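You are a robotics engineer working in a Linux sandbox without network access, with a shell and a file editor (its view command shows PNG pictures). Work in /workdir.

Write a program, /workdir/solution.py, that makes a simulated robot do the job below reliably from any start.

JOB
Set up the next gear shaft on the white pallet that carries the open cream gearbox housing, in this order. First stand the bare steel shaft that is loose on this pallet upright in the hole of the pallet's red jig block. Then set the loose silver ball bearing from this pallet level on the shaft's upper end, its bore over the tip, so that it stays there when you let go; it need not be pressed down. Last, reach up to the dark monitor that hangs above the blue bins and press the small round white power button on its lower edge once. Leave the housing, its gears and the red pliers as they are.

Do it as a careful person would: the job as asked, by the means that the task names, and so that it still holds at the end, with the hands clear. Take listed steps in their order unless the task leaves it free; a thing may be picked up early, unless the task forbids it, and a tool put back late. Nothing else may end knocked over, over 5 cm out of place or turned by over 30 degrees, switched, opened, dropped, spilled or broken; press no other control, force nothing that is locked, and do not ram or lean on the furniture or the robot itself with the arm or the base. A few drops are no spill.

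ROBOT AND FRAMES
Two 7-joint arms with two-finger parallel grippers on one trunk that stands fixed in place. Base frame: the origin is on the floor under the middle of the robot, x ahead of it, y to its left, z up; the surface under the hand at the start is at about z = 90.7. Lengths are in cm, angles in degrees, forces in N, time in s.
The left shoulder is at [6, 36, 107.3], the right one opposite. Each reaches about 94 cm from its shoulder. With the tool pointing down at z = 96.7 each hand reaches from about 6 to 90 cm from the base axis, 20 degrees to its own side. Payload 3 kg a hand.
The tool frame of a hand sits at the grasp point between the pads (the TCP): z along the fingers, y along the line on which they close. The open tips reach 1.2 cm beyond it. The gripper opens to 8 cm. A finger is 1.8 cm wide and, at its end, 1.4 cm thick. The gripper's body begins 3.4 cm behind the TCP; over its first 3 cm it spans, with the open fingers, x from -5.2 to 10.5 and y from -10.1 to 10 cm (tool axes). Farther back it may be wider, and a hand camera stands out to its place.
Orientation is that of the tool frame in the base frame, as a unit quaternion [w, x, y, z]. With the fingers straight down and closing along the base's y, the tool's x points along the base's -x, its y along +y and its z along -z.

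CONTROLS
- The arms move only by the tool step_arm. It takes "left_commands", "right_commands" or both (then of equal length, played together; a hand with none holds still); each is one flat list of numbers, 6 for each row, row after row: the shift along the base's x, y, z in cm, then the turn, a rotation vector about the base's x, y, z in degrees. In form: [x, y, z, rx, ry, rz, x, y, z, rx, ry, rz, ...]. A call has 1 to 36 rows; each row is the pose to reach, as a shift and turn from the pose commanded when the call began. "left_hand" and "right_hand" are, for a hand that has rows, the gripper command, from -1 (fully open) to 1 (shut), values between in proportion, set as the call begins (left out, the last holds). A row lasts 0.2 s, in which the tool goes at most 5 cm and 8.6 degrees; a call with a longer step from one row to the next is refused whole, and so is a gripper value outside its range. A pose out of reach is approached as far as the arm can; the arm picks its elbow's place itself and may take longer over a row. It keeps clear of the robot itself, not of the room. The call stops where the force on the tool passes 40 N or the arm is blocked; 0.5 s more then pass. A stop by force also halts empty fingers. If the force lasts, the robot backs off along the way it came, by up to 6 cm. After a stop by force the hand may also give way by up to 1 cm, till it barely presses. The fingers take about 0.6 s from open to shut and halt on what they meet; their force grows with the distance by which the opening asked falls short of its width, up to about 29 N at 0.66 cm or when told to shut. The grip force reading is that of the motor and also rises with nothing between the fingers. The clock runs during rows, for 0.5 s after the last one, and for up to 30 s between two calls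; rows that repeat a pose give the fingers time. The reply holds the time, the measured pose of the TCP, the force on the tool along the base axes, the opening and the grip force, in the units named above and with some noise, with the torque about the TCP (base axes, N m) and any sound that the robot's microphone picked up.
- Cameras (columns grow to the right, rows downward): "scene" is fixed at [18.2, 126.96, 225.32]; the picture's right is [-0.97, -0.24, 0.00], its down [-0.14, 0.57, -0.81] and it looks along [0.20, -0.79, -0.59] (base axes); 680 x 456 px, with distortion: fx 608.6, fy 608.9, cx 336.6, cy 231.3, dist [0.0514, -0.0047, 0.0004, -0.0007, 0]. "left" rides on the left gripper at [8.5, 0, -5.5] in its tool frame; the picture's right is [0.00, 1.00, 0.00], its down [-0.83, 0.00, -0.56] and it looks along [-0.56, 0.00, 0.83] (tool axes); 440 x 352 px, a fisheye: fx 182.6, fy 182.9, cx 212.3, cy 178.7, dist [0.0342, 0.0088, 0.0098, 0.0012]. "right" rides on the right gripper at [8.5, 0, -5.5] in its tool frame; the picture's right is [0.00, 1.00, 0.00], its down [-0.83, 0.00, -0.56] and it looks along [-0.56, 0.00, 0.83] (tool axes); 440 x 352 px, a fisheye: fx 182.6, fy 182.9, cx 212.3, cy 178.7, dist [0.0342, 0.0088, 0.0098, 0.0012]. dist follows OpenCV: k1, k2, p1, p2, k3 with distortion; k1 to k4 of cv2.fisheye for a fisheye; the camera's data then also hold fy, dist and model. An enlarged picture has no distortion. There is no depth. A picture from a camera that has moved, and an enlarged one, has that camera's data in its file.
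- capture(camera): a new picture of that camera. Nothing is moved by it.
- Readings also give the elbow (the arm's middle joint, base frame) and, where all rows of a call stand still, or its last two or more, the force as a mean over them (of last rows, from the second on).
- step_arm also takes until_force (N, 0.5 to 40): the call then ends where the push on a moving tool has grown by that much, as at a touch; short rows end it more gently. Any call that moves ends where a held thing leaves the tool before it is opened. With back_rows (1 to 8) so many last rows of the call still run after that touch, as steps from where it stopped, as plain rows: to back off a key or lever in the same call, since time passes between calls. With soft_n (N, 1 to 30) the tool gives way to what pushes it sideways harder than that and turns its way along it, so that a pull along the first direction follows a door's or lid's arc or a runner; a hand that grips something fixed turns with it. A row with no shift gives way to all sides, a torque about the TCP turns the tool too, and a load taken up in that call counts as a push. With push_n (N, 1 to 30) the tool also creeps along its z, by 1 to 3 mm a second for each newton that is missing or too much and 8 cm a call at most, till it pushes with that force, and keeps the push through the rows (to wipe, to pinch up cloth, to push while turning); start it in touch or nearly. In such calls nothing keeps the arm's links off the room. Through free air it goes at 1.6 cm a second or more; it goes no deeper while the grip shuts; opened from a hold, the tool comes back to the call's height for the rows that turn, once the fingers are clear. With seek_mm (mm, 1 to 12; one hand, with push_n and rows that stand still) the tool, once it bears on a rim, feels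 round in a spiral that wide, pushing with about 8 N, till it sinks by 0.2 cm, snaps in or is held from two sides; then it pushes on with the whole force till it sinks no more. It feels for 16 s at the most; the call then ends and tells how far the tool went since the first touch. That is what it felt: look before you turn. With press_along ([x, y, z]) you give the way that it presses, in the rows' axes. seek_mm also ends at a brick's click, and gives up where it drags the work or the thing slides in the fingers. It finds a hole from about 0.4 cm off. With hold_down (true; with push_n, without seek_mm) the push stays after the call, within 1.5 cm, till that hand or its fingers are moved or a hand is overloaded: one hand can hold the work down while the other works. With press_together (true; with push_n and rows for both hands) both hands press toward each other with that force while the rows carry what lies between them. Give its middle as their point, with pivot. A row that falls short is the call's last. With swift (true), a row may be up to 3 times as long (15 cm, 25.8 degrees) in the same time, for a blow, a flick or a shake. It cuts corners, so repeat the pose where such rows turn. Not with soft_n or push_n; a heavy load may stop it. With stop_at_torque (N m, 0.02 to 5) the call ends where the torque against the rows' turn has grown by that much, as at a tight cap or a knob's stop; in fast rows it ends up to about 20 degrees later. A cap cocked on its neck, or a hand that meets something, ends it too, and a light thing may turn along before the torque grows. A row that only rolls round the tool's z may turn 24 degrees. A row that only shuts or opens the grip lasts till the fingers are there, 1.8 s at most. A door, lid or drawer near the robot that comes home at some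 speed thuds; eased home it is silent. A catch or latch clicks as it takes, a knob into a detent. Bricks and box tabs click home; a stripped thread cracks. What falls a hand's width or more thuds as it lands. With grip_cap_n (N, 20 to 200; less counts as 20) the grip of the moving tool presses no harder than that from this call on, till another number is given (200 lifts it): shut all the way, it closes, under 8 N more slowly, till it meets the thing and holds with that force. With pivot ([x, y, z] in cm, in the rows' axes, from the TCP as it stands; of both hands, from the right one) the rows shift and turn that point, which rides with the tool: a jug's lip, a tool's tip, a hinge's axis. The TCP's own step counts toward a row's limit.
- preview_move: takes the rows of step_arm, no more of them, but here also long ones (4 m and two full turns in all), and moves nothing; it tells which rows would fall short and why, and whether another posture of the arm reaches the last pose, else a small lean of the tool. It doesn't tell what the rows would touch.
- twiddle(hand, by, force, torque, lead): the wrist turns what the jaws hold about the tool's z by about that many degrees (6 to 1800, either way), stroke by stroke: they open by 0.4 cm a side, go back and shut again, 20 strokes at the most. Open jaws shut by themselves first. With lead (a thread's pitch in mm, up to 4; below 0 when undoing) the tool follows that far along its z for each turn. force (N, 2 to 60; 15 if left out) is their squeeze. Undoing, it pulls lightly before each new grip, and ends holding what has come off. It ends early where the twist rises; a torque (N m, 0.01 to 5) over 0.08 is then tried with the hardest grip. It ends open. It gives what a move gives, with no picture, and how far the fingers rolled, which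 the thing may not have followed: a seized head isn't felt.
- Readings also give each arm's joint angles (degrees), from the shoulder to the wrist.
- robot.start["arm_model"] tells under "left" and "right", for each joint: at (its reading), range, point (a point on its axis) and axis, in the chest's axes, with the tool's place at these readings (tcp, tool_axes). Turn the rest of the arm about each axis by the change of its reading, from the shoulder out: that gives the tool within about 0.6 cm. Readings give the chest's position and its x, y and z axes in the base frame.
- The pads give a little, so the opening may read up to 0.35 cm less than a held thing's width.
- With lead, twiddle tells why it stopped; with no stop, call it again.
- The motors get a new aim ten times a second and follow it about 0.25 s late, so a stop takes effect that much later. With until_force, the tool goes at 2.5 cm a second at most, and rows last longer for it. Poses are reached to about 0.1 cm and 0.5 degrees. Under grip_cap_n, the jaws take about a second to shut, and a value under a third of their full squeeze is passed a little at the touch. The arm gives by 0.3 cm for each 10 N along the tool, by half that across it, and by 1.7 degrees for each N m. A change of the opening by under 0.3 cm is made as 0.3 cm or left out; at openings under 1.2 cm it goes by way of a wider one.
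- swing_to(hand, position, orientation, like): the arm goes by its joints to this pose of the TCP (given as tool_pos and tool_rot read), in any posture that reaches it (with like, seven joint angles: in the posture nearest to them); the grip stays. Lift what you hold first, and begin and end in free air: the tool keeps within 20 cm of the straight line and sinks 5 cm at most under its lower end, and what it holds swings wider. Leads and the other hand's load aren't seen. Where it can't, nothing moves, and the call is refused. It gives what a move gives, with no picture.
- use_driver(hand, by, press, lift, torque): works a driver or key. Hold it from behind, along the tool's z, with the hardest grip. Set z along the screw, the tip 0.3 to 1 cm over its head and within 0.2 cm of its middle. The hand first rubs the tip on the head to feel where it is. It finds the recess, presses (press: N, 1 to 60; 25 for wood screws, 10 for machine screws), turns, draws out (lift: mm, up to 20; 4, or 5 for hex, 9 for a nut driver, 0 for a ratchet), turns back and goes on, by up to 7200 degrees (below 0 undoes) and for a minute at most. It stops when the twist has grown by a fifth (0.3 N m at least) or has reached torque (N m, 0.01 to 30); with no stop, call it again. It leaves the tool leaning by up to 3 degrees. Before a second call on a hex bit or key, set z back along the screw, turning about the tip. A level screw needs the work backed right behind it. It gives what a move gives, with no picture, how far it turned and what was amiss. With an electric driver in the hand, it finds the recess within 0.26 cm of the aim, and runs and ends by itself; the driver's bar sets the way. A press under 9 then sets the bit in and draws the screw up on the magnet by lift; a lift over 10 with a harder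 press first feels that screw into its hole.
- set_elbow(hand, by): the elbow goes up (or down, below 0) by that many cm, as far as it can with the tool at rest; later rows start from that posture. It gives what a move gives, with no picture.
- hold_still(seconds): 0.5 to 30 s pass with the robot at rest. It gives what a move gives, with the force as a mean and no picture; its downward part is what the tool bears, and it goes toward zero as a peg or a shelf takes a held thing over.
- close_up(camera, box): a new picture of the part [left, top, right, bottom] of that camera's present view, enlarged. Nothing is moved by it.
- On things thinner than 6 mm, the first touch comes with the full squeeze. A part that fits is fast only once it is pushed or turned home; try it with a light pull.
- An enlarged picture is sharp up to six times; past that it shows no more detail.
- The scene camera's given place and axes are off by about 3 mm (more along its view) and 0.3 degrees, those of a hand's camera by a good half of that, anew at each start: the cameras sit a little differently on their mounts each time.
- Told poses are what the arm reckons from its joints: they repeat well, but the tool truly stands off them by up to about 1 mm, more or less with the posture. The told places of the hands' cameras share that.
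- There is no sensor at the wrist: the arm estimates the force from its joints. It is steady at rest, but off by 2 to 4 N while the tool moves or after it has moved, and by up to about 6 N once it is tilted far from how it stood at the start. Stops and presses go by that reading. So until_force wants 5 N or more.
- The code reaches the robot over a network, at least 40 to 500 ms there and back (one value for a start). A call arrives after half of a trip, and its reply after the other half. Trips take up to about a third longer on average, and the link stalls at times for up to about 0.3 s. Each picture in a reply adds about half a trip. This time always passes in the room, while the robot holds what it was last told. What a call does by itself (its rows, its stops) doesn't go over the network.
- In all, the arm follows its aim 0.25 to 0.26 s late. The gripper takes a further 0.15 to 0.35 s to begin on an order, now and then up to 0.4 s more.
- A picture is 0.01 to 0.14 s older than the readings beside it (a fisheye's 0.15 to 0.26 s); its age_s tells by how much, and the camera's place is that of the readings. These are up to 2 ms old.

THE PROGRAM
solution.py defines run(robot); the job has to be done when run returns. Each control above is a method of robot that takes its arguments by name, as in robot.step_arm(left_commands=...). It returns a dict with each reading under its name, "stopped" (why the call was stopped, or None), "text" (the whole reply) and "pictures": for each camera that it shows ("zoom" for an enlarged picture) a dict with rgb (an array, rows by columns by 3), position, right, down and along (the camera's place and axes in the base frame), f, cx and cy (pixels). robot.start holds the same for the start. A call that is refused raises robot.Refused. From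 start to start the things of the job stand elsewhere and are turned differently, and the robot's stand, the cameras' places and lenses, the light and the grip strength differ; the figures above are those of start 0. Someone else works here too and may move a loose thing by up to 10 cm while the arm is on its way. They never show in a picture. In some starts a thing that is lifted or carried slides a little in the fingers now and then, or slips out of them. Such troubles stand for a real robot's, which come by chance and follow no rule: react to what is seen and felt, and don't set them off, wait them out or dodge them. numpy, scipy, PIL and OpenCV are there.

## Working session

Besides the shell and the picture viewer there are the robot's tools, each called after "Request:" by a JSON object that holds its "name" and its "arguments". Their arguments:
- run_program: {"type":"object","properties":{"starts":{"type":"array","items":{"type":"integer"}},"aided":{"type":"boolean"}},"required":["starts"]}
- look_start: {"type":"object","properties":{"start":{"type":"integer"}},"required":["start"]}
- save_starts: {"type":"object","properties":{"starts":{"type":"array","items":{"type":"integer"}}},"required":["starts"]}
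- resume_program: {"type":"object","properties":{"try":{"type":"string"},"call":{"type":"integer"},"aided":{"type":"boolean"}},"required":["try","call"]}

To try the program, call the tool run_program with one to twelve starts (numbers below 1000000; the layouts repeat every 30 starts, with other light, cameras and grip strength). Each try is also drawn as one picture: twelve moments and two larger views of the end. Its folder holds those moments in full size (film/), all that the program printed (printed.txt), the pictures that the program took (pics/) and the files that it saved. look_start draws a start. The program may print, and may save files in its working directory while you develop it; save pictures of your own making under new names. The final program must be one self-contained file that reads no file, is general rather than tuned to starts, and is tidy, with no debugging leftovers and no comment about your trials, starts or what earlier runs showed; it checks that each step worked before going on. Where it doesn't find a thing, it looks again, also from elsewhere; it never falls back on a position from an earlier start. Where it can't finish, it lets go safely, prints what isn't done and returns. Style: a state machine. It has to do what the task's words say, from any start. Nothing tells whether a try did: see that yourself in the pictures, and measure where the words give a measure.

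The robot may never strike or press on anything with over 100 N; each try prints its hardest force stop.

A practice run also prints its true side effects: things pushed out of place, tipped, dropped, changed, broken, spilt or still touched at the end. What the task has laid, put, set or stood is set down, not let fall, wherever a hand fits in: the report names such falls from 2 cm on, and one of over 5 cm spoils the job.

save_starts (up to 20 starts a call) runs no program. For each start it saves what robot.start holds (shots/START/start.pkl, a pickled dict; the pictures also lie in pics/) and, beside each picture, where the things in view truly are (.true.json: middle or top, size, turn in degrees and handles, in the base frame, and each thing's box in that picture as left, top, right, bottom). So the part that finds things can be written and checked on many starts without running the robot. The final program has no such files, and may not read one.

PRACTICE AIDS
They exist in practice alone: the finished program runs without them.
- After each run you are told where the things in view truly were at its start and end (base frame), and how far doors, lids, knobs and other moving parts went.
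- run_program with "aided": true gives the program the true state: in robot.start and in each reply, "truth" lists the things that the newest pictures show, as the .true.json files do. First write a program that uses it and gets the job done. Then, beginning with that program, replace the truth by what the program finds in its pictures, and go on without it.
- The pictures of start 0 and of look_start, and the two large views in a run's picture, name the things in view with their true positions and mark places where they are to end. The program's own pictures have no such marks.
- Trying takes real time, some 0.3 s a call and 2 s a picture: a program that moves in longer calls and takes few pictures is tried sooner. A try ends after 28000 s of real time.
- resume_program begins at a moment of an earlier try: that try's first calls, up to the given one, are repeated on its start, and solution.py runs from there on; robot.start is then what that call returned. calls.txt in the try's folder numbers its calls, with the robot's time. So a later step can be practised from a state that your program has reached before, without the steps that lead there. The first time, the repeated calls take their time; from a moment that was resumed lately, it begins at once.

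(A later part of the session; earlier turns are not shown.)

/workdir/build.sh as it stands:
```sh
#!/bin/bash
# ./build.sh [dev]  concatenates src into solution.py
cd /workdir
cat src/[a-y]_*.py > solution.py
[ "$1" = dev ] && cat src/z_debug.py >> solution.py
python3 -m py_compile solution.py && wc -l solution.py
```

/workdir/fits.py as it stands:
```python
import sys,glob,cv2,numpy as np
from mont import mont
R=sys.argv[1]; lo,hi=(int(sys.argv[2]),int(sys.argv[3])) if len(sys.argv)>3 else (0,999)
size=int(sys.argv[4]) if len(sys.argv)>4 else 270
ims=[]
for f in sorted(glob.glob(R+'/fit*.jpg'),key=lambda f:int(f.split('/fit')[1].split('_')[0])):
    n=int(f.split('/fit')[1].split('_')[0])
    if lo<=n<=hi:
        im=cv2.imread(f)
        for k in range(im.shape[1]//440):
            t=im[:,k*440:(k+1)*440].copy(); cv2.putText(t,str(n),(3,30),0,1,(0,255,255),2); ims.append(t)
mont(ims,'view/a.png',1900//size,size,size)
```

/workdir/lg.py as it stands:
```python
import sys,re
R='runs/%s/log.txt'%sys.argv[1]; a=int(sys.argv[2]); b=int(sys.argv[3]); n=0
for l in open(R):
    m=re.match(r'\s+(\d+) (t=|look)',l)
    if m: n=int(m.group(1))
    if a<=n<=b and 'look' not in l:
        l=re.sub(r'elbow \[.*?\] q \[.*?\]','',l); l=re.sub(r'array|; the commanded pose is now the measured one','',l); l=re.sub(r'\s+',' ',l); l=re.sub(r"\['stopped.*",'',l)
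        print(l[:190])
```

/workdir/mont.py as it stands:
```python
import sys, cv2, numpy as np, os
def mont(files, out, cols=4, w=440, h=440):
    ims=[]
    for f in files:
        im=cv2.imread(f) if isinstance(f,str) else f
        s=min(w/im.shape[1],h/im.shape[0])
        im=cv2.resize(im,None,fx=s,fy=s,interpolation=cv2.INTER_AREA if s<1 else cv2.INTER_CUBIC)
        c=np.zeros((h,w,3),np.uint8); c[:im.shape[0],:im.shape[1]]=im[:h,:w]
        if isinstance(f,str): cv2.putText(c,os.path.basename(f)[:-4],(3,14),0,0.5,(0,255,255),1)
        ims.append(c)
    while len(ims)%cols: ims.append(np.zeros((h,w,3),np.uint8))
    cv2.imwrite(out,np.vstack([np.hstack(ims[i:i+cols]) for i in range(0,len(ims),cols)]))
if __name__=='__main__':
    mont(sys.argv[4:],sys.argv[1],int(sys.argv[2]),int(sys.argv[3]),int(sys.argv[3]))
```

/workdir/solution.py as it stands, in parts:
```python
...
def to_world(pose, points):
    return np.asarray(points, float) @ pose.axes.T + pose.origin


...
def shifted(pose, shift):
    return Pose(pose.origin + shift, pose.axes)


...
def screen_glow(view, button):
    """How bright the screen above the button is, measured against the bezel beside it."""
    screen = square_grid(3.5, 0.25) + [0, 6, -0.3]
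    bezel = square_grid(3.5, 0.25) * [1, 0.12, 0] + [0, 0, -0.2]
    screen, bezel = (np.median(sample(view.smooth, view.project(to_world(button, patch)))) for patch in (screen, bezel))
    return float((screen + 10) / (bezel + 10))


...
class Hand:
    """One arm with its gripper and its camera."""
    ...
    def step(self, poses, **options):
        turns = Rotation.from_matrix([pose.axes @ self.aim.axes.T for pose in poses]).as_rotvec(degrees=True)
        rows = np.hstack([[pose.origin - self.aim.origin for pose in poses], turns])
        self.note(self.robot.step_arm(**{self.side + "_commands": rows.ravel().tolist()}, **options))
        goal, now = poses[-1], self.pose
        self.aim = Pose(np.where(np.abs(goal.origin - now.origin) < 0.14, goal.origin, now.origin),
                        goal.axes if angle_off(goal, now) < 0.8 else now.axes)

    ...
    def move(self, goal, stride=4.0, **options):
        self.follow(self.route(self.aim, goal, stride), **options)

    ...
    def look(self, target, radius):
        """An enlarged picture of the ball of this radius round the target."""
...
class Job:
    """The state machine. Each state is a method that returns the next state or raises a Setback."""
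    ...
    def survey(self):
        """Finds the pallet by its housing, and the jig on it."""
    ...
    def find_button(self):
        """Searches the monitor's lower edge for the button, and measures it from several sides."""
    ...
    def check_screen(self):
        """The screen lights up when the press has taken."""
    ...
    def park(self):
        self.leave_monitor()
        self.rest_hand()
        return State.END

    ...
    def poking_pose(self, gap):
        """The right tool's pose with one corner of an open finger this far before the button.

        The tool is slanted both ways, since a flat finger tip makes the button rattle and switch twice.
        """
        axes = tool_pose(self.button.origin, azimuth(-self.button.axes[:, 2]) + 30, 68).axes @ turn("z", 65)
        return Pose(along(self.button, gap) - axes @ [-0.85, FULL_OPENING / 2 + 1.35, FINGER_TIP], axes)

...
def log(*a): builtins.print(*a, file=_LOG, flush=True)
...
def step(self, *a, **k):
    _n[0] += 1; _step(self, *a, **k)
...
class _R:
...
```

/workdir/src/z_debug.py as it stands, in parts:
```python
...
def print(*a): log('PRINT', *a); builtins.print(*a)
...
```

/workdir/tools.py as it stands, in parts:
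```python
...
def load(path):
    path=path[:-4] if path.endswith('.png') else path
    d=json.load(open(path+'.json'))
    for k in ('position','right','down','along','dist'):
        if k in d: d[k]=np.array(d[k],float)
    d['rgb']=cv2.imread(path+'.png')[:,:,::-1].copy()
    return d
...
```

```bash
cd /workdir && python3 lg.py 025_start65 48 72; python3 fits.py runs/025_start65 30 38 330; python3 - <<'E'
import json,glob
for f in sorted(glob.glob('/workdir/shots/5/pics/*scene*.true.json')+glob.glob('/workdir/shots/5/*scene*.true.json'))[:1]:
    for t in json.load(open(f)) if isinstance(json.load(open(f)),list) else json.load(open(f))['things']: print({k:v for k,v in t.items() if k!='box'})
E
```

```text
 49 t=104.7 l [ 62.02 1. 111.42] yaw -165 tilt 0.3 open 8.01 F [0.6, -3.7, 1.0] 
 fit29 filled_jig_edges 4 (([64.62, 1.69, 95.77]), 'lean 0.2') support 0.92 [1.0, 0.83, 0.99, 0.87] (([ 0.19, 0.06, -0.08]), ([-0.09, -0.16, 0.11])) 
 51 t=107.1 l [ 60.27 13.52 108.61] yaw -165 tilt 0.2 open 8.01 F [0.4, -2.3, 0.9] 
 53 t=111.3 l [ 65.15 10.67 108.58] yaw -75 tilt 0.0 open 8.01 F [1.5, -0.2, 1.5] 
 fit30 bearing_edges 2 (([63.92, 14.4 , 92.03]), 'lean 0.1') support 0.81 [0.82, 0.8] 
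 fit31 bearing_edges 2 (([63.93, 14.4 , 92.03]), 'lean 0.2') support 0.81 [0.82, 0.8] 
STATE pick_part bearing 
 > plan_grasp bearing 
 < plan_grasp [63.92 14.4 93.52] yaw -115 tilt 0 load None 0.6s 
 55 t=115.0 l [ 65.15 10.68 108.59] yaw -75 tilt 0.0 open 6.29 F [1.2, -0.2, 1.4] 
 56 t=117.4 l [ 63.96 14.4 100.03] yaw -115 tilt 0.2 open 6.29 F [1.2, -2.2, 0.1] 
 fit32 <lambda> 1 (([63.91, 14.4 , 92.11]), 'lean 0.4') support 0.84 
 58 t=122.5 l [63.97 14.37 94.59] yaw -115 tilt 0.5 open 6.29 F [0.3, -3.3, 2.7] stopped in row 19 (left hand): the force on the tool changed by as much as was asked; the commanded pose now 
PRINT Setback: the fingers met something on their way to the bearing. 
STATE recover bearing 
 59 t=124.7 l [63.97 14.36 94.59] yaw -115 tilt 0.3 open 6.29 F [0.6, -3.7, 2.2] 
STATE find_part bearing 
 60 t=130.3 l [ 58.69 -3.12 115.82] yaw -80 tilt 0.3 open 6.29 F [0.8, -1.6, 0.1] 
 fit33 filled_jig_edges 1 (([64.61, 1.72, 95.76]), 'lean 0.0') support 0.97 
 fit34 bearing_edges 1 (([67.14, 9.57, 92.03]), 'lean 0.0') support 0.60 
 62 t=133.6 l [ 67.86 5.66 108.63] yaw -80 tilt 0.3 open 6.29 F [1.9, -1.6, 0.4] 
 64 t=137.8 l [ 71.06 10.3 108.63] yaw 10 tilt 0.3 open 6.29 F [0.4, -2.5, 0.1] 
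 fit35 bearing_edges 2 (([67.16, 9.56, 92.04]), 'lean 0.0') support 0.79 [0.76, 0.82] 
 fit36 bearing_edges 2 (([67.17, 9.56, 92.05]), 'lean 0.6') support 0.80 [0.77, 0.83] 
STATE pick_part bearing 
 > plan_grasp bearing 
 < plan_grasp [67.16 9.56 93.52] yaw -125 tilt 0 load None 0.6s 
 66 t=141.3 l [ 71.07 10.31 108.62] yaw 10 tilt 0.3 open 6.29 F [0.4, -2.5, 0.2] 
 67 t=146.5 l [67.12 9.52 99.97] yaw -125 tilt 0.1 open 6.29 F [1.3, -0.7, 2.0] 
 fit37 <lambda> 1 (([67.16, 9.55, 92.12]), 'lean 0.3') support 0.81 
 69 t=152.1 l [67.14 9.53 93.51] yaw -125 tilt 0.1 open 6.29 F [1.2, -1.9, 0.5] 
 fit38 <lambda> 1 (([67.16, 9.54, 92.15]), 'lean 0.1') support 0.90 
 71 t=155.2 l [67.13 9.53 93.51] yaw -125 tilt 0.3 open 4.64 F [0.6, -1.3, 0.6] 
 72 t=157.1 l [67.12 9.56 97.55] yaw -125 tilt 0.1 open 4.64 F [1.6, -1.4, -4.0] 
STATE place_part bearing 
{'name': 'steel shaft', 'centre': [57.6, -10.7, 97.4], 'size': [2.9, 2.9, 10.8], 'yaw': -18.0, 'tilt': 0, 'foot_top_z': [92.0, 102.8]}
{'name': "near jig's hole", 'top': [64.7, 1.7, 92.8], 'size': [1.6, 1.6], 'yaw': 1.0}
{'name': 'ball bearing', 'centre': [64.0, 14.4, 92.7], 'size': [4.7, 4.7, 1.4], 'yaw': 177.0, 'tilt': 0, 'foot_top_z': [92.0, 93.4]}
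{'name': "mouth of the shaft's upper journal", 'top': [57.6, -10.7, 101.9], 'size': [4.7, 4.7], 'yaw': -18.0}
{'name': 'oil bottle', 'centre': [88.2, -27.2, 126.3], 'size': [3.2, 3.2, 5.7], 'yaw': -180.0, 'tilt': 0, 'foot_top_z': [123.5, 129.2]}
{'name': 'thumb screw', 'centre': [66.5, 59.3, 100.8], 'size': [1.8, 1.8, 3.4], 'yaw': 180.0, 'tilt': 0, 'foot_top_z': [99.0, 102.5]}
{'name': '4 mm hex driver bit', 'centre': [89.4, 19.7, 108.2], 'size': [0.7, 0.6, 4.5], 'yaw': -180.0, 'tilt': 0, 'foot_top_z': [106.0, 110.5]}
{'name': 'input shaft', 'centre': [44.9, -9.3, 99.8], 'handles': [[52.3, -9.3, 99.8]], 'moves': 'turns', 'axis': [-1.0, 0.0, 0.0], 'pivot': [44.5, -9.3, 99.8], 'now': -0.0, 'shut_open': [0.0, 360.0]}
{'name': 'small gear assembly', 'centre': [44.5, -9.3, 99.8], 'size': [10.2, 4.7, 4.7], 'yaw': -180.0, 'tilt': 0, 'foot_top_z': [97.4, 102.1]}
{'name': '5 mm hex driver bit', 'centre': [89.4, 18.1, 108.2], 'size': [0.7, 0.6, 4.5], 'yaw': -180.0, 'tilt': 0, 'foot_top_z': [106.0, 110.5]}
{'name': 'parts bin', 'centre': [99.4, -41.0, 129.4], 'size': [16.0, 10.2, 10.8], 'yaw': -180.0, 'tilt': 0, 'foot_top_z': [124.0, 134.8]}
{'name': 'cross screwdriver', 'centre': [77.0, 43.0, 93.5], 'size': [20.4, 3.4, 3.1], 'yaw': -172.0, 'tilt': 0, 'foot_top_z': [92.0, 95.1], 'handles': [[82.6, 43.8, 93.5]]}
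{'name': 'track roller', 'centre': [68.6, -34.6, 88.0], 'moves': 'turns', 'axis': [-1.0, 0.0, 0.0], 'pivot': [68.6, -34.6, 88.0], 'now': 0.0, 'shut_open': [0.0, 360.0]}
{'name': 'track roller', 'centre': [68.6, -39.2, 88.0], 'moves': 'turns', 'axis': [-1.0, 0.0, 0.0], 'pivot': [68.6, -39.2, 88.0], 'now': 0.0, 'shut_open': [0.0, 360.0]}
{'name': 'track roller', 'centre': [68.6, -30.1, 88.0], 'moves': 'turns', 'axis': [-1.0, 0.0, 0.0], 'pivot': [68.6, -30.1, 88.0], 'now': 0.0, 'shut_open': [0.0, 360.0]}
{'name': 'gearbox cover', 'centre': [66.5, 69.1, 102.9], 'size': [13.4, 22.1, 6.2], 'yaw': 180.0, 'tilt': 0, 'foot_top_z': [99.8, 106.0]}
```

View /workdir/view/a.png

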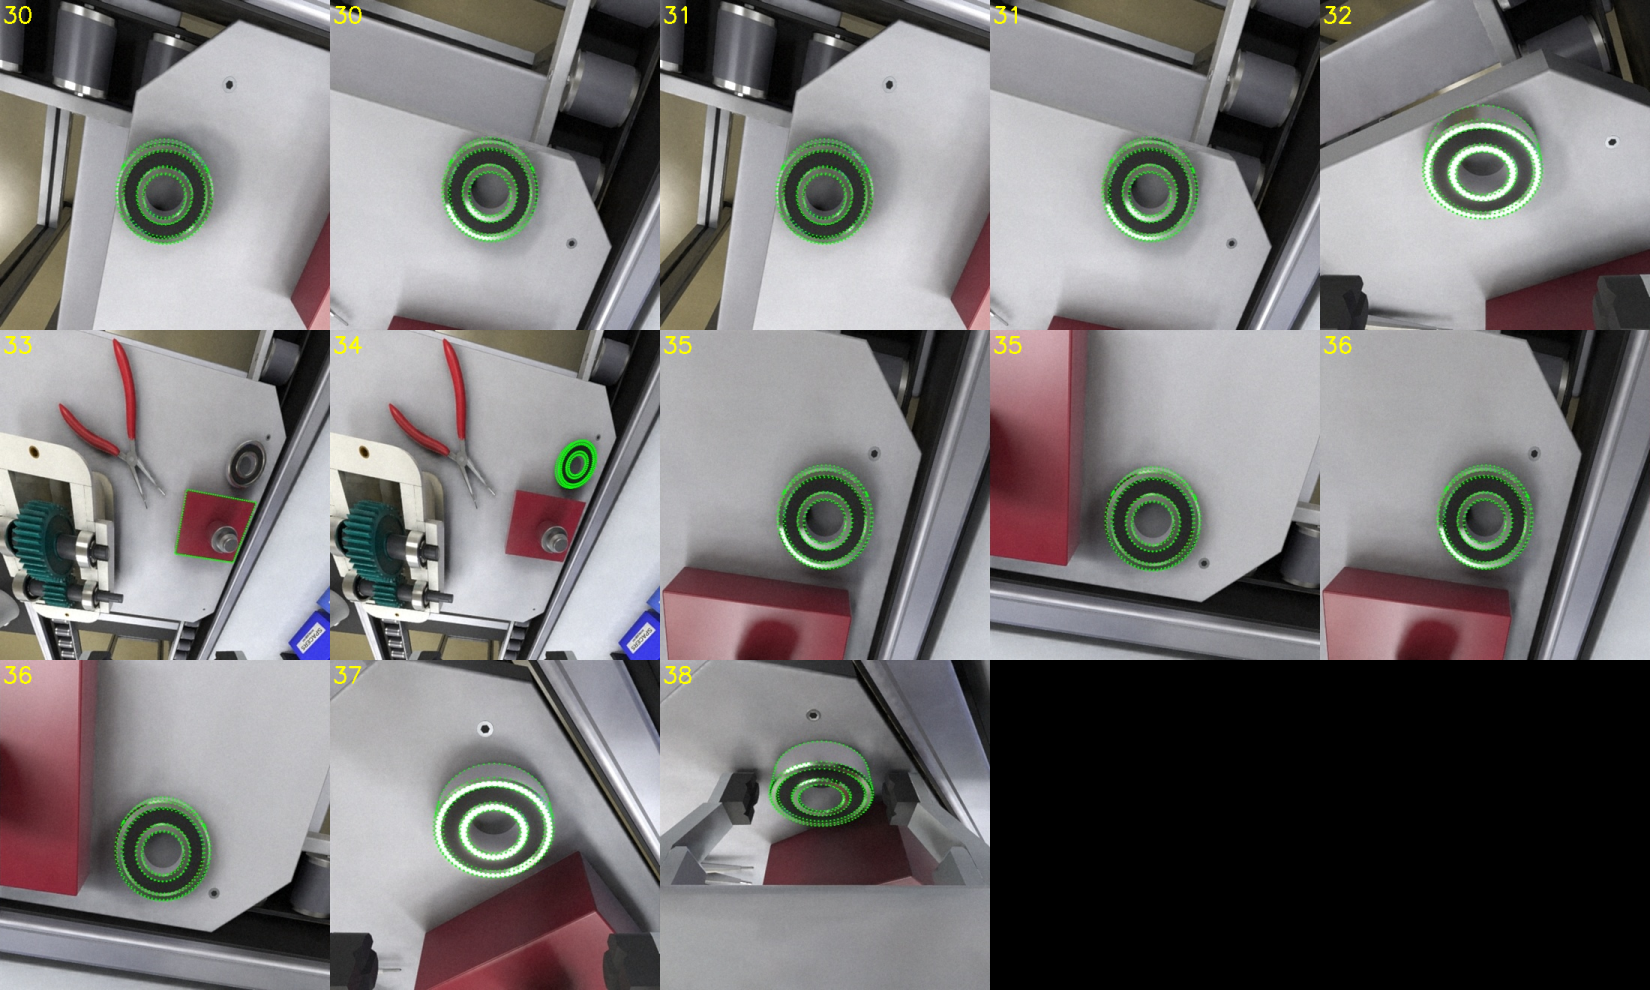

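```bash
cd /workdir && python3 lg.py 025_start62 10 36; ls runs/025_start62/film
```

```text
 11 t=24.2 r [ 54.82 -3.29 111.69] yaw 167 tilt 0.0 open 8.0 F [2.1, 1.0, -0.3] 
 fit04 jig_edges 4 (([57.76, -3.81, 95.71]), 'lean 0.1') support 0.94 [0.97, 0.95, 0.9, 0.95] (([ 0.07, -0. , 0.17]), ([-0.1 , 0.02, 0.07])) 
STATE find_part shaft 
 13 t=28.4 r [ 53.47 1.45 115.83] yaw 82 tilt 0.2 open 8.0 F [2.1, 0.7, -0.9] 
 fit05 jig_edges 1 (([57.78, -3.85, 95.71]), 'lean 0.0') support 0.98 
 fit06 shaft_edges 1 (([49.59, -9.3 , 91.89]), 'lean 0.1') support 0.77 
 15 t=31.4 r [ 49.42 -10.61 111.19] yaw 82 tilt 0.2 open 8.0 F [1.8, -0.9, -1.0] 
 17 t=35.6 r [ 48.26 -9.11 111.11] yaw -8 tilt 0.3 open 8.0 F [0.6, -2.7, 0.2] 
 fit07 shaft_edges 2 (([49.62, -9.21, 92.06]), 'lean 0.3') support 0.80 [0.77, 0.83] 
 fit08 shaft_edges 2 (([49.56, -9.19, 92.05]), 'lean 0.7') support 0.81 [0.79, 0.82] 
STATE pick_part shaft 
 > plan_grasp shaft 
 < plan_grasp [49.66 -9.22 99.96] yaw 188 tilt 0 load None 0.6s 
 19 t=39.3 r [ 48.26 -9.11 111.11] yaw -8 tilt 0.3 open 4.48 F [0.6, -2.7, 0.1] 
 20 t=44.9 r [ 49.39 -9.17 107.32] yaw 154 tilt 0.4 open 4.48 F [0.7, -0.5, -0.1] 
 21 t=47.1 r [ 49.63 -9.18 106.47] yaw 187 tilt 0.5 open 4.48 F [1.4, -1.3, 0.7] 
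 fit09 <lambda> 1 (([49.6 , -9.18, 92.12]), 'lean 0.7') support 0.89 
 23 t=52.7 r [ 49.67 -9.18 100.01] yaw 187 tilt 0.5 open 4.48 F [1.9, -0.9, 1.4] 
 fit10 <lambda> 1 (([49.59, -9.19, 92.12]), 'lean 0.7') support 0.89 
 25 t=55.7 r [ 49.67 -9.18 100.02] yaw 187 tilt 0.5 open 2.88 F [2.1, -1.4, 1.3] 
 26 t=57.6 r [ 49.64 -9.22 103.94] yaw 187 tilt 0.5 open 2.88 F [2.3, -0.4, -4.9] 
STATE place_part shaft 
 > measure_load shaft 
 fit11 seated_shaft_edges 1 (([49.63, -9.25, 95.98]), 'lean 0.2') support 0.77 
 < measure_load [49.63 -9.25 95.98] yaw -69 tilt 180 load (([0.04, 0.03, 7.96]), ([-0.01, -0. , -1. ])) 0.0s 
 28 t=62.4 r [ 57.79 -3.8 106.67] yaw 187 tilt 0.5 open 2.88 F [0.7, -0.8, -3.5] 
 > measure_load shaft 
 fit12 seated_shaft_edges 1 (([57.75, -3.82, 98.73]), 'lean 0.2') support 0.83 
 < measure_load [57.75 -3.82 98.73] yaw 102 tilt 180 load (([0.02, 0.02, 7.94]), ([-0.01, -0. , -1. ])) 0.0s 
 fit13 jig_edges 1 (([57.73, -3.8 , 95.69]), 'lean 0.1') support 0.93 
 30 t=65.2 r [ 57.81 -3.78 104.15] yaw 187 tilt 0.5 open 2.88 F [0.2, -0.9, -1.8] 
 31 t=69.0 r [ 57.8 -3.79 100.81] yaw 187 tilt 0.5 open 2.88 F [1.2, 0.1, -0.4] stopped in row 15 (right hand): the force on the tool changed by as much as was asked; the commanded pose now 
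 > measure_load shaft 
 fit14 seated_shaft_edges 1 (([57.7 , -3.82, 92.92]), 'lean 0.8') support 0.77 
 < measure_load [57.7 -3.82 92.92] yaw 45 tilt 179 load (([-0.04, 0.02, 7.89]), ([ 0.01, -0. , -1. ])) 0.0s 
 33 t=71.8 r [ 57.8 -3.79 100.81] yaw 187 tilt 0.5 open 4.48 F [2.0, -0.2, 1.6] 
 34 t=74.4 r [ 57.72 -3.82 107.33] yaw 187 tilt 0.5 open 4.48 F [0.5, 1.7, -0.2] 
STATE check_part shaft 
 35 t=75.7 r [ 59.55 -3.62 110.71] yaw 187 tilt 0.2 open 4.48 F [-0.4, -1.2, -0.7] 
00_0s.png
01_16s.png
02_39s.png
03_53s.png
04_65s.png
05_85s.png
06_103s.png
07_126s.png
08_144s.png
09_164s.png
10_204s.png
11_216s.png
```

```bash
cd /workdir && python3 lg.py 025_start62 36 80 | grep -v measure_load; python3 - <<'E'
import json,glob
for f in sorted(glob.glob('/workdir/shots/2/pics/*scene*.true.json')+glob.glob('/workdir/shots/2/*scene*.true.json'))[:1]:
    d=json.load(open(f))
    for t in (d if isinstance(d,list) else d['things']):
        if any(k in t['name'] for k in ('shaft','gear','housing','jig','bearing','plier')): print({k:v for k,v in t.items() if k!='box'})
E
```

```text
 37 t=79.9 r [ 57.97 -5.71 110.76] yaw 98 tilt 0.2 open 4.48 F [2.1, 0.5, -0.1] 
 fit15 seated_shaft_edges 2 (([57.72, -3.82, 92.87]), 'lean 0.0') support 0.83 [0.81, 0.84] 
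 fit16 seated_shaft_edges 2 (([57.72, -3.82, 92.87]), 'lean 0.1') support 0.83 [0.81, 0.84] 
STATE find_part bearing 
 39 t=82.3 r [ 53.48 1.43 115.84] yaw 82 tilt 0.3 open 4.48 F [-0.7, 1.0, -2.0] 
 fit17 filled_jig_edges 1 (([57.78, -3.86, 95.7 ]), 'lean 0.0') support 1.00 
 fit18 bearing_edges 1 (([59.02, 7.55, 91.92]), 'lean 0.1') support 0.59 
 41 t=85.2 r [ 59.59 11.49 108.62] yaw 82 tilt 0.1 open 4.48 F [1.1, -2.0, -1.6] 
 43 t=89.4 r [ 55.11 8.12 108.65] yaw 172 tilt 0.3 open 4.48 F [0.2, 0.8, -0.5] 
 fit19 bearing_edges 2 (([58.88, 7.49, 91.92]), 'lean 0.1') support 0.82 [0.77, 0.86] 
 fit20 bearing_edges 2 (([58.87, 7.56, 91.89]), 'lean 3.0') support 0.82 [0.78, 0.85] 
STATE pick_part bearing 
 > plan_grasp bearing 
 < plan_grasp [58.88 7.49 93.47] yaw 55 tilt 0 load None 0.4s 
 45 t=93.0 r [ 55.11 8.12 108.65] yaw 172 tilt 0.3 open 6.24 F [0.2, 0.7, -0.5] 
 46 t=97.6 r [58.86 7.53 99.95] yaw 55 tilt 0.3 open 6.24 F [-1.0, -0.9, 1.7] 
 fit21 <lambda> 1 (([58.89, 7.47, 92.08]), 'lean 0.2') support 0.88 
 48 t=103.2 r [58.87 7.56 93.45] yaw 55 tilt 0.3 open 6.24 F [0.9, 0.8, 3.2] 
 fit22 <lambda> 1 (([58.82, 7.32, 91.99]), 'lean 2.4') support 0.10 
PRINT Setback: the bearing is no longer where it was seen. 
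STATE recover bearing 
 50 t=105.9 r [58.87 7.56 93.46] yaw 55 tilt 0.3 open 6.24 F [0.9, 0.8, 3.2] 
STATE find_part bearing 
 51 t=111.3 r [ 53.48 1.45 115.82] yaw 82 tilt 0.2 open 6.24 F [1.4, 1.6, 0.6] 
 fit23 filled_jig_edges 1 (([57.76, -3.86, 95.7 ]), 'lean 0.0') support 1.00 
 fit24 bearing_edges 1 (([60.06, 12.24, 91.98]), 'lean 0.1') support 0.60 
 53 t=114.7 r [ 59.51 15.15 108.71] yaw 82 tilt 0.2 open 6.24 F [0.1, -0.2, 1.0] 
 55 t=118.9 r [ 56.09 12.83 108.66] yaw 172 tilt 0.1 open 6.24 F [1.1, 0.1, -0.5] 
 fit25 bearing_edges 2 (([59.93, 12.3 , 91.92]), 'lean 0.1') support 0.80 [0.78, 0.82] 
 fit26 bearing_edges 2 (([59.93, 12.32, 91.91]), 'lean 1.1') support 0.80 [0.78, 0.83] 
STATE pick_part bearing 
 > plan_grasp bearing 
 < plan_grasp [59.93 12.3 93.47] yaw 75 tilt 0 load None 0.5s 
 57 t=122.3 r [ 56.09 12.83 108.67] yaw 172 tilt 0.1 open 6.24 F [1.0, 0.1, -0.7] 
 58 t=126.3 r [59.92 12.32 99.99] yaw 75 tilt 0.3 open 6.24 F [0.8, -1.5, -0.3] 
 fit27 <lambda> 1 (([59.94, 12.3 , 92.05]), 'lean 0.5') support 0.86 
 60 t=131.9 r [59.91 12.36 93.47] yaw 75 tilt 0.3 open 6.24 F [-0.1, 0.2, 1.5] 
 fit28 <lambda> 1 (([59.94, 12.28, 92.08]), 'lean 0.3') support 0.87 
 62 t=134.9 r [59.98 12.29 93.47] yaw 75 tilt 0.3 open 4.6 F [-0.6, 2.7, 1.0] 
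 63 t=136.9 r [59.91 12.33 97.47] yaw 75 tilt 0.3 open 4.6 F [0.5, 3.0, -2.8] 
STATE place_part bearing 
 fit29 bearing_edges 1 (([59.91, 12.32, 96.01]), 'lean 0.3') support 0.81 
 65 t=140.5 r [ 57.72 -3.83 108.75] yaw 75 tilt 0.6 open 4.6 F [0.2, 0.4, -3.4] 
 fit30 bearing_edges 1 (([ 57.71, -3.89, 107.33]), 'lean 0.4') support 0.84 
 fit31 seated_shaft_edges 1 (([57.7 , -3.79, 92.85]), 'lean 0.3') support 0.75 
 67 t=143.6 r [ 57.68 -3.76 105.56] yaw 75 tilt 0.6 open 4.6 F [-0.1, 0.9, 0.3] 
 68 t=146.1 r [ 57.75 -3.7 104.16] yaw 75 tilt 0.5 open 4.6 F [1.5, -0.1, 1.9] stopped in row 9 (right hand): the force on the tool changed by as much as was asked; the commanded pose now li
 fit32 bearing_edges 1 (([ 57.74, -3.76, 102.75]), 'lean 0.2') support 0.81 
 70 t=149.1 r [ 57.75 -3.7 104.16] yaw 75 tilt 0.5 open 6.28 F [1.4, -0.2, 1.4] 
 71 t=151.7 r [ 57.76 -3.7 110.67] yaw 75 tilt 0.5 open 6.28 F [0.8, 0.3, -0.4] 
STATE check_part bearing 
 72 t=153.1 r [ 57.91 -3.04 111.42] yaw 75 tilt 0.5 open 6.28 F [1.3, -0.9, 0.0] 
 74 t=157.3 r [ 57.04 -3.58 111.43] yaw 165 tilt 0.1 open 6.28 F [0.6, -0.9, 0.2] 
 fit33 bearing_edges 2 (([ 57.68, -3.81, 102.73]), 'lean 0.0') support 0.84 [0.84, 0.83] 
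 fit34 bearing_edges 2 (([ 57.67, -3.8 , 102.73]), 'lean 0.4') support 0.84 [0.85, 0.83] 
STATE find_button None 
 76 t=163.6 r [ 47.28 -8.79 117.04] yaw -0 tilt 0.5 open 6.28 F [1.1, 1.3, -0.7] 
 77 t=164.8 r [ 47.28 -8.8 117.03] yaw 0 tilt 0.5 open 6.28 F [-0.7, 1.0, -0.2] 
 78 t=167.4 r [ 47.28 -8.8 117.03] yaw 0 tilt 0.5 open 8.0 F [-0.7, 1.0, -0.2] 
 79 t=170.9 r [ 55.53 -0.76 137.96] yaw 0 tilt 79.8 open 8.0 F [1.1, -0.9, -0.2] 
 fit35 button_edges 1 (([ 76.99, -2.77, 146.76]), 'lean 95.9') support 0.99 
{'name': 'steel shaft', 'centre': [49.6, -9.2, 97.4], 'size': [2.9, 2.9, 10.8], 'yaw': 145.0, 'tilt': 1, 'foot_top_z': [92.0, 102.8]}
{'name': "near jig's hole", 'top': [57.8, -3.8, 92.8], 'size': [1.6, 1.6], 'yaw': 179.0}
{'name': 'ball bearing', 'centre': [58.9, 7.5, 92.7], 'size': [4.7, 4.7, 1.4], 'yaw': -28.0, 'tilt': 0, 'foot_top_z': [92.0, 93.4]}
{'name': "mouth of the shaft's upper journal", 'top': [49.7, -9.2, 101.9], 'size': [4.7, 4.7], 'yaw': 145.0}
```

View /workdir/runs/025_start62/film.png

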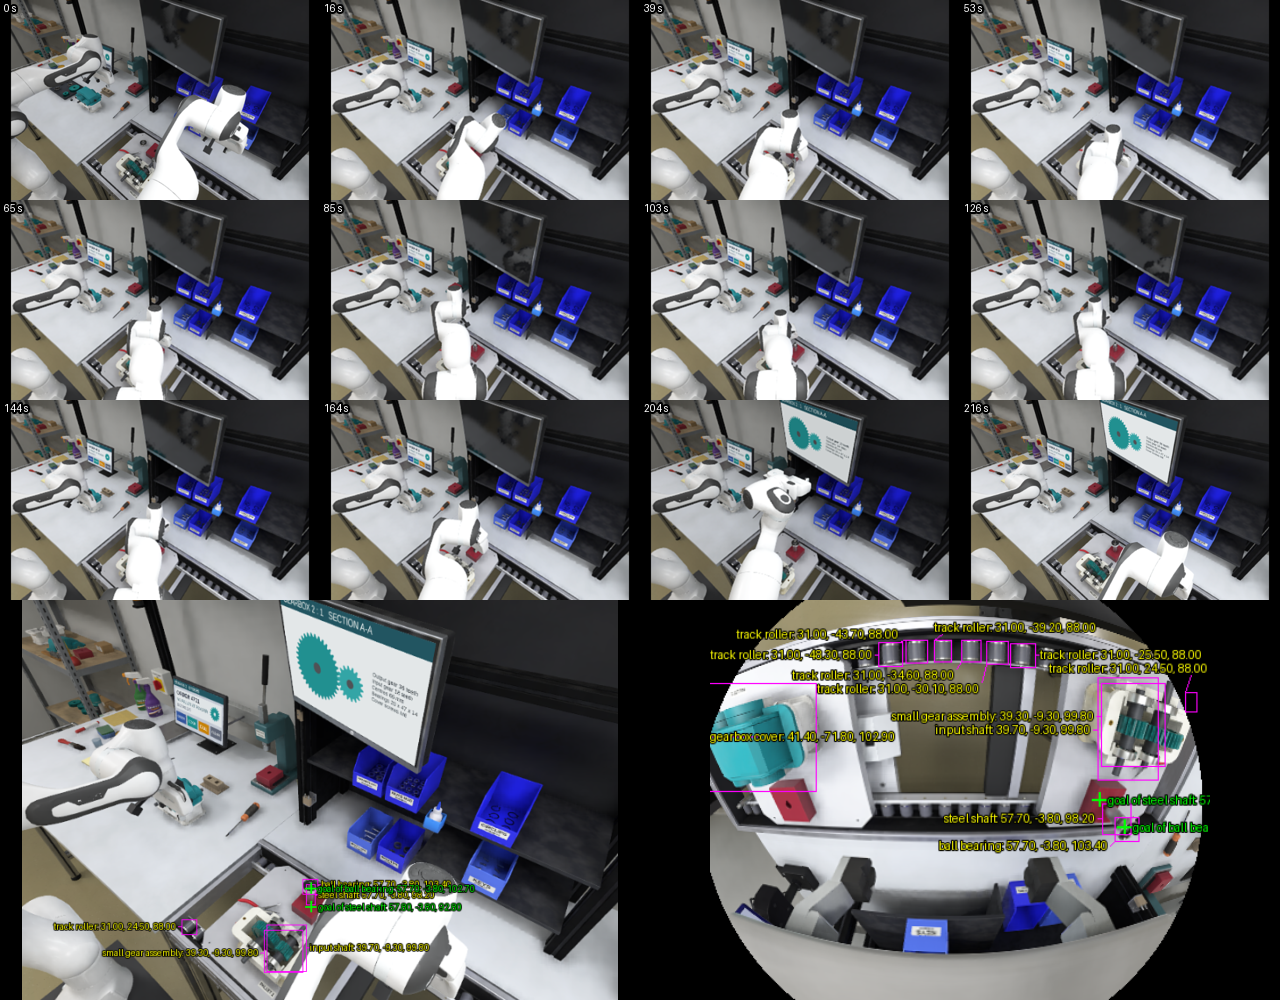

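```bash
cd /workdir; wc press_tail.py; cat press_tail.py; cat pstat.py; ls runs | grep -E "^0(19|20)"; head -30 runs/020_*/log.txt 2>/dev/null | cut -c1-150 | tail -5; grep -h "^PRESS" runs/020_*/log.txt | head -20
```

```text
  27   65 1541 press_tail.py

def run(robot):
    global DRAW
    DRAW=False
    job=Job(_R(robot)); job.survey(); job.steps_done=2; job.find_button(); hand=job.hand
    log('BUTTON',job.button.origin,job.button.axes[:,2],hand.side)
    job.check_screen(); log('DARK',job.dark_glow); state=False; b0=job.button; rng=np.random.default_rng(int(job.dark_glow*10000))
    O=dict(A=(16,66,50,1),B=(16,66,62,1),C=(22,60,55,1),D=(16,66,27,1),E=(30,81,30,-1))
    for name,(yaw,pitch,roll,side) in O.items():
        axes=tool_pose(b0.origin,azimuth(-b0.axes[:,2])+yaw,pitch).axes@turn('z',roll)
        def P(gap,off=(0,0,0)): return Pose(to_world(b0,np.add(off,[0,0,gap]))-axes@[-0.85,5.35*side,1.2],axes)
        hand.move(P(8)); hand.move(P(2.5),1.5)
        for rep in range(6):
            for m in ('uf15','uf06','fix30'):
                clicks=[]
                for k in range(4):
                    off=rng.normal(0,0.07,3)*[1,1,0.5]
                    hand.step([P(0.5,off)]*3)
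                    if m=='fix30': hand.step([P(g,off) for g in (0.5,0.2,-0.1,-0.4,-0.4,1.1,2.5,2.5)])
                    else: hand.step([P(g,off) for g in [*np.arange(0.5,-0.9,-int(m[2:])/100),0.6,2.1]],until_force=TOUCH,back_rows=2)
                    clicks.append(hand.said.count('click'))
                hand.step([P(5)]*3)
                g=screen_glow(hand.look(to_world(b0,[0,5,0]),9),b0); new=g>1.0
                log('PRESS',name,m,''.join(map(str,clicks)),int(new!=state),'%.2f'%g); state=new
                hand.step([P(1.5)]*2)
        hand.move(P(8))
    job.park()
import sys,glob,collections,numpy as np
D=collections.defaultdict(list); G=[]
for f in sorted(glob.glob('runs/%s_start*/log.txt'%sys.argv[1])):
    for l in open(f):
        if l.startswith(('DARK','BUTTON')): print(l.strip(),end=' | ')
        if l.startswith('PRESS'):
            _,o,m,c,flip,g=l.split(); D[o,m].append((c,int(flip))); G.append(float(g))
    print()
G=np.array(G); print('glow dark',G[G<1].min(),G[G<1].max(),'lit',G[G>1].min(),G[G>1].max())
for k,v in D.items():
    c=''.join(c for c,_ in v); n=len(v[0][0])
    print(k,'presses',len(c),'clicks!=1:',dict(collections.Counter(x for x in c if x!='1')),'bad groups',sum(f!=n%2 for _,f in v),'/',len(v),'silent bad',sum(f!=n%2 and set(c)=={'1'} for c,f in v))
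019_start10
019_start19
019_start7
020_start0
020_start10
020_start11
020_start19
020_start2
    13 t=28.6 r [ 47.21  -8.81 116.97] yaw 0 tilt 0.2 open 8.02 F [0.4, 0.6, -0.6] elbow [  5 -32 140] q [  5 -14  26 118   6  75  28]  
    14 t=29.7 r [ 47.2   -8.81 116.97] yaw 0 tilt 0.2 open 8.02 F [0.4, 0.4, -1.0] elbow [  5 -32 140] q [  5 -14  26 118   6  75  28]  
    15 t=31.8 r [ 47.2   -8.81 116.97] yaw 0 tilt 0.2 open 8.02 F [0.4, 0.5, -1.0] elbow [  5 -32 140] q [  5 -14  26 118   6  75  28]  
    16 t=35.3 r [ 55.54  -0.79 137.92] yaw 0 tilt 79.9 open 8.02 F [1.9, -2.4, -1.6] elbow [ -2 -22 136] q [-34 -35  56 118 -43  14  73]  
    17 look
PRESS A uf15 1111 0 0.69
PRESS A uf06 1111 1 1.40
PRESS A fix30 1111 0 1.39
PRESS A uf15 1111 0 1.40
PRESS A uf06 1111 1 0.68
PRESS A fix30 2111 0 0.69
PRESS A uf15 1111 1 1.42
PRESS A uf06 1111 0 1.40
PRESS A fix30 2231 1 0.68
PRESS A uf15 1111 0 0.68
PRESS A uf06 1111 1 1.41
PRESS A fix30 1111 0 1.42
PRESS A uf15 1111 0 1.38
PRESS A uf06 1111 0 1.40
PRESS A fix30 1111 0 1.40
PRESS A uf15 1111 0 1.43
PRESS A uf06 1111 0 1.42
PRESS A fix30 1111 0 1.44
PRESS B uf15 1112 1 0.46
PRESS B uf06 1111 0 0.50
```

```bash
cd /workdir && cp press_tail.py press_tail_020.py && cat > press_tail.py <<'E'

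_note2=Hand.note
def _n2(self,r):
    _note2(self,r); self.clicks=0 if r is self.robot.start else sum(l.count('click') for l in r['text'].split('\n') if l.startswith('heard'))
Hand.note=_n2
def run(robot):
    global DRAW
    DRAW=False
    job=Job(_R(robot)); job.survey(); job.steps_done=2; job.find_button(); hand=job.hand
    log('BUTTON',job.button.origin,job.button.axes[:,2],hand.side)
    job.check_screen(); log('DARK',job.dark_glow); b0=job.button; rng=np.random.default_rng(int(job.dark_glow*10000))
    def P(gap,off=(0,0,0)): return shifted(job.poking_pose(gap),b0.axes@np.array(off,float))
    hand.move(P(8)); hand.move(P(2.5),1.5)
    def glow():
        hand.step([P(5)]*3); g=screen_glow(hand.look(to_world(b0,[0,5,0]),9),b0); hand.step([P(1.5)]*2); return g
    dark=glow(); log('DARK',dark); state=False
    def poke(g,off): hand.step([P(x,off) for x in (g+0.3,g+0.3,g+0.2,g+0.1,g,g,g+1.0,g+1.0)]); return hand.clicks
    def series(g,off,d):
        for i in range(30):
            if poke(g-i*d,off): return g-i*d
        raise Exception('no click')
    d0=series(0.3,(0,0,0),0.04); log('D0',d0,hand.clicks); state=glow()>1.5*dark
    for rep in range(REPS):
        for m in VARIANTS:
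            clicks=[]; ds=[]
            for k in range(4):
                off=rng.normal(0,0.07,3)*[1,1,0]; extra=0
                if m.startswith('uf'):
                    hand.step([P(0.6,off)]*3); extra+=hand.clicks
                    hand.step([P(g,off) for g in [*np.arange(0.6,-0.9,-0.1),0.6,2.1]],until_force=float(m[2:]),back_rows=2); c=hand.clicks
                elif m.startswith('prog'):
                    d=int(m[4:])/100; ds.append(series(d0+0.03+rng.uniform(0,d),off,d)); c=hand.clicks
                elif m.startswith('fix'):
                    c=poke(d0-int(m[3:])/100,off)
                elif m.startswith('step'):
                    d=int(m[4:])/100; g=d0+0.05+rng.uniform(0,d); hand.step([P(x,off) for x in (g+.3,g+.3,g+.2,g+.1,g,g)])
                    while not hand.clicks and g>d0-0.4: g-=d; hand.step([P(g,off)])
                    c=hand.clicks; ds.append(g); hand.step([P(g+1.5,off)]*2); extra+=hand.clicks
                clicks.append(c+extra)
            g=glow(); new=g>1.5*dark
            log('PRESS',m,''.join(map(str,clicks)),int((new!=state)!=bool(sum(c>0 for c in clicks)%2)),'%.2f'%g,np.round(ds,2)); state=new
    hand.move(P(8))
    job.park()
E
cat > pstat.py <<'E'
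import sys,glob,collections,numpy as np
D=collections.defaultdict(list)
for run in sys.argv[1:]:
  for f in sorted(glob.glob('runs/%s_start*/log.txt'%run)):
    G=[]; bad=collections.Counter()
    for l in open(f):
        if l.startswith(('DARK','D0')): print(l.strip()[:10],end=' | ')
        if l.startswith('PRESS'):
            _,m,c,flip,g=l.split()[:5]; D[m].append((c,int(flip))); G.append(float(g)); bad[m]+=int(flip) or max(c)>'1'
    G=np.sort(G); i=np.argmax(np.diff(G)) if len(G)>1 else 0
    print(f[5:16],'glow gap',G[i:i+2],dict(bad))
for k,v in D.items():
    c=''.join(c for c,_ in v)
    print(k,'presses',len(c),'clicks!=1:',dict(collections.Counter(x for x in c if x!='1')),'parity bad',sum(f for _,f in v),'any bad',sum(f or max(c)>'1' for c,f in v),'/',len(v))
E
./build.sh dev && cat press_tail.py >> solution.py && echo "REPS=10; VARIANTS=['uf7','prog04','step04','fix05','fix15','fix30']" >> solution.py
```

```text
1277 solution.py
```

Request:
{"name": "run_program", "arguments": {"starts": [0,2]}}

```text
start 0: the program ran to its end; ended at 1204 s after 723 calls; force stops 0; side effects: none; picture: runs/026_start0/film.png
truly, at the start (base frame, cm): steel shaft middle [52.9, -10.8, 97.4], turned -112.0 degrees; near jig's hole top [49.5, -0.2, 92.8], turned 89.0 degrees; ball bearing middle [52.5, 12.6, 92.7], turned -175.0 degrees; mouth of the shaft's upper journal top [52.9, -10.8, 101.9], turned -112.0 degrees; oil bottle cap middle [78.2, -22.2, 130.2], turned -180.0 degrees; oil bottle middle [78.2, -22.2, 126.3], turned -180.0 degrees; green acknowledge button middle [83.4, 31.4, 111.1], slid to -0.0 (shut 0.0, open 0.3); parts bin middle [89.4, -36.0, 129.4], turned -180.0 degrees; parts bin middle [86.9, -11.5, 129.4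], turned 180.0 degrees; parts bin middle [89.4, -39.0, 108.9], turned -180.0 degrees; thumb screw middle [56.5, 64.3, 100.8], turned 180.0 degrees; cross screwdriver middle [67.0, 48.0, 93.5], turned -172.0 degrees; press ram middle [92.5, 56.5, 121.4], slid to -0.0 (shut 0.0, open 6.1); track roller middle [58.6, -34.2, 88.0], turned to 0.0 degrees (shut 0.0, open 360.0); track roller middle [58.6, -38.7, 88.0], turned to 0.0 degrees (shut 0.0, open 360.0); track roller middle [58.6, -29.6, 88.0], turned to 0.0 degrees (shut 0.0, open 360.0)
truly, at the end (base frame, cm): steel shaft middle [52.9, -10.8, 97.4], turned -112.0 degrees; near jig's hole top [49.5, -0.2, 92.8], turned 89.0 degrees; ball bearing middle [52.5, 12.6, 92.7], turned -175.0 degrees; mouth of the shaft's upper journal top [52.9, -10.8, 101.9], turned -112.0 degrees; monitor power button middle [72.0, 2.3, 146.6], slid to -0.0 (shut 0.0, open 0.2); gearbox cover middle [36.4, -66.8, 102.9], turned -180.0 degrees; thumb screw middle [56.5, 64.3, 100.8], turned 180.0 degrees; pliers handle middle [41.9, 17.0, 92.6], turned to 30.0 degrees (shut 0.0, open 38.0); track roller middle [58.6, -38.7, 88.0], turned to 0.0 degrees (shut 0.0, open 360.0); track roller middle [58.6, -34.2, 88.0], turned to 0.0 degrees (shut 0.0, open 360.0); track roller middle [58.6, -43.3, 88.0], turned to 0.0 degrees (shut 0.0, open 360.0); track roller middle [58.6, 29.5, 88.0], turned to 0.0 degrees (shut 0.0, open 360.0); track roller middle [58.6, -29.6, 88.0], turned to 0.0 degrees (shut 0.0, open 360.0); track roller middle [58.6, -47.8, 88.0], turned to 0.0 degrees (shut 0.0, open 360.0); circlip pliers middle [40.7, 12.8, 92.6], turned -34.0 degrees; oil bottle middle [78.2, -22.2, 126.3], turned -180.0 degrees
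truly, parts that move: green acknowledge button slides from 0 (shut) to 3 (open) mm: -0 at the start, -0 to -0 on the way, -0 at the end; press ram slides from 0 (shut) to 61 (open) mm: -0 at the start, -0 to -0 on the way, -0 at the end; track roller turns from 0 (shut) to 360 (open) degrees: 0 at the start, 0 to 0 on the way, 0 at the end; track roller turns from 0 (shut) to 360 (open) degrees: 0 at the start, 0 to 0 on the way, 0 at the end; track roller turns from 0 (shut) to 360 (open) degrees: 0 at the start, 0 to 0 on the way, 0 at the end; track roller turns from 0 (shut) to 360 (open) degrees: 0 at the start, 0 to 0 on the way, 0 at the end; track roller turns from 0 (shut) to 360 (open) degrees: 0 at the start, 0 to 0 on the way, 0 at the end; track roller turns from 0 (shut) to 360 (open) degrees: 0 at the start, 0 to 0 on the way, 0 at the end

start 2: the program ran to its end; ended at 1320 s after 771 calls; force stops 0; side effects: none; picture: runs/026_start2/film.png
truly, at the start (base frame, cm): steel shaft middle [49.6, -9.2, 97.4], turned 145.0 degrees; near jig's hole top [57.8, -3.8, 92.8], turned 179.0 degrees; ball bearing middle [58.9, 7.5, 92.7], turned -28.0 degrees; mouth of the shaft's upper journal top [49.7, -9.2, 101.9], turned 145.0 degrees; circlip middle [92.9, -39.2, 124.4], turned 170.0 degrees; circlip middle [92.8, -43.2, 124.4], turned 100.0 degrees; thumb screw middle [61.5, 59.3, 100.8], turned 180.0 degrees; nut middle [89.8, -17.5, 124.7], turned 142.0 degrees; parts bin middle [94.4, -41.0, 129.4], turned -180.0 degrees; nut middle [89.8, -15.3, 124.7], turned 119.0 degrees; circlip middle [96.3, -39.2, 124.4], turned 30.0 degrees; nut middle [92.0, -17.7, 124.7], turned 50.0 degrees; nut middle [89.5, -13.2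, 124.7], turned 96.0 degrees; circlip middle [96.4, -43.1, 124.4], turned -40.0 degrees; parts bin middle [91.9, -16.5, 129.4], turned 180.0 degrees; nut middle [92.1, -15.3, 124.7], turned 27.0 degrees
truly, at the end (base frame, cm): steel shaft middle [49.6, -9.2, 97.4], turned 145.0 degrees; near jig's hole top [57.8, -3.8, 92.8], turned 179.0 degrees; ball bearing middle [58.9, 7.5, 92.7], turned -28.0 degrees; mouth of the shaft's upper journal top [49.7, -9.2, 101.9], turned 145.0 degrees; monitor power button middle [77.0, -2.7, 146.6], slid to -0.0 (shut 0.0, open 0.2); thumb screw middle [61.5, 59.3, 100.8], turned 180.0 degrees; track roller middle [31.0, -39.2, 88.0], turned to 0.0 degrees (shut 0.0, open 360.0); track roller middle [31.0, -34.6, 88.0], turned to 0.0 degrees (shut 0.0, open 360.0); input shaft middle [39.8, -9.3, 99.8], turned to 0.1 degrees (shut 0.0, open 360.0); small gear assembly middle [39.4, -9.3, 99.8], turned -180.0 degrees; track roller middle [31.0, -43.7, 88.0], turned to 0.0 degrees (shut 0.0, open 360.0); track roller middle [31.0, -30.1, 88.0], turned to 0.0 degrees (shut 0.0, open 360.0); track roller middle [31.0, -48.3, 88.0], turned to 0.0 degrees (shut 0.0, open 360.0); track roller middle [31.0, -25.5, 88.0], turned to 0.0 degrees (shut 0.0, open 360.0); track roller middle [31.0, 24.5, 88.0], turned to 0.0 degrees (shut 0.0, open 360.0); gearbox cover middle [41.4, -71.8, 102.9], turned -180.0 degrees
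truly, parts that move: track roller turns from 0 (shut) to 360 (open) degrees: 0 at the start, 0 to 0 on the way, 0 at the end; track roller turns from 0 (shut) to 360 (open) degrees: 0 at the start, 0 to 0 on the way, 0 at the end; input shaft turns from 0 (shut) to 360 (open) degrees: 0.1 at the start, 0.1 to 0.1 on the way, 0.1 at the end; track roller turns from 0 (shut) to 360 (open) degrees: 0 at the start, 0 to 0 on the way, 0 at the end; track roller turns from 0 (shut) to 360 (open) degrees: 0 at the start, 0 to 0 on the way, 0 at the end; track roller turns from 0 (shut) to 360 (open) degrees: 0 at the start, 0 to 0 on the way, 0 at the end; track roller turns from 0 (shut) to 360 (open) degrees: 0 at the start, 0 to 0 on the way, 0 at the end; track roller turns from 0 (shut) to 360 (open) degrees: 0 at the start, 0 to 0 on the way, 0 at the end
```

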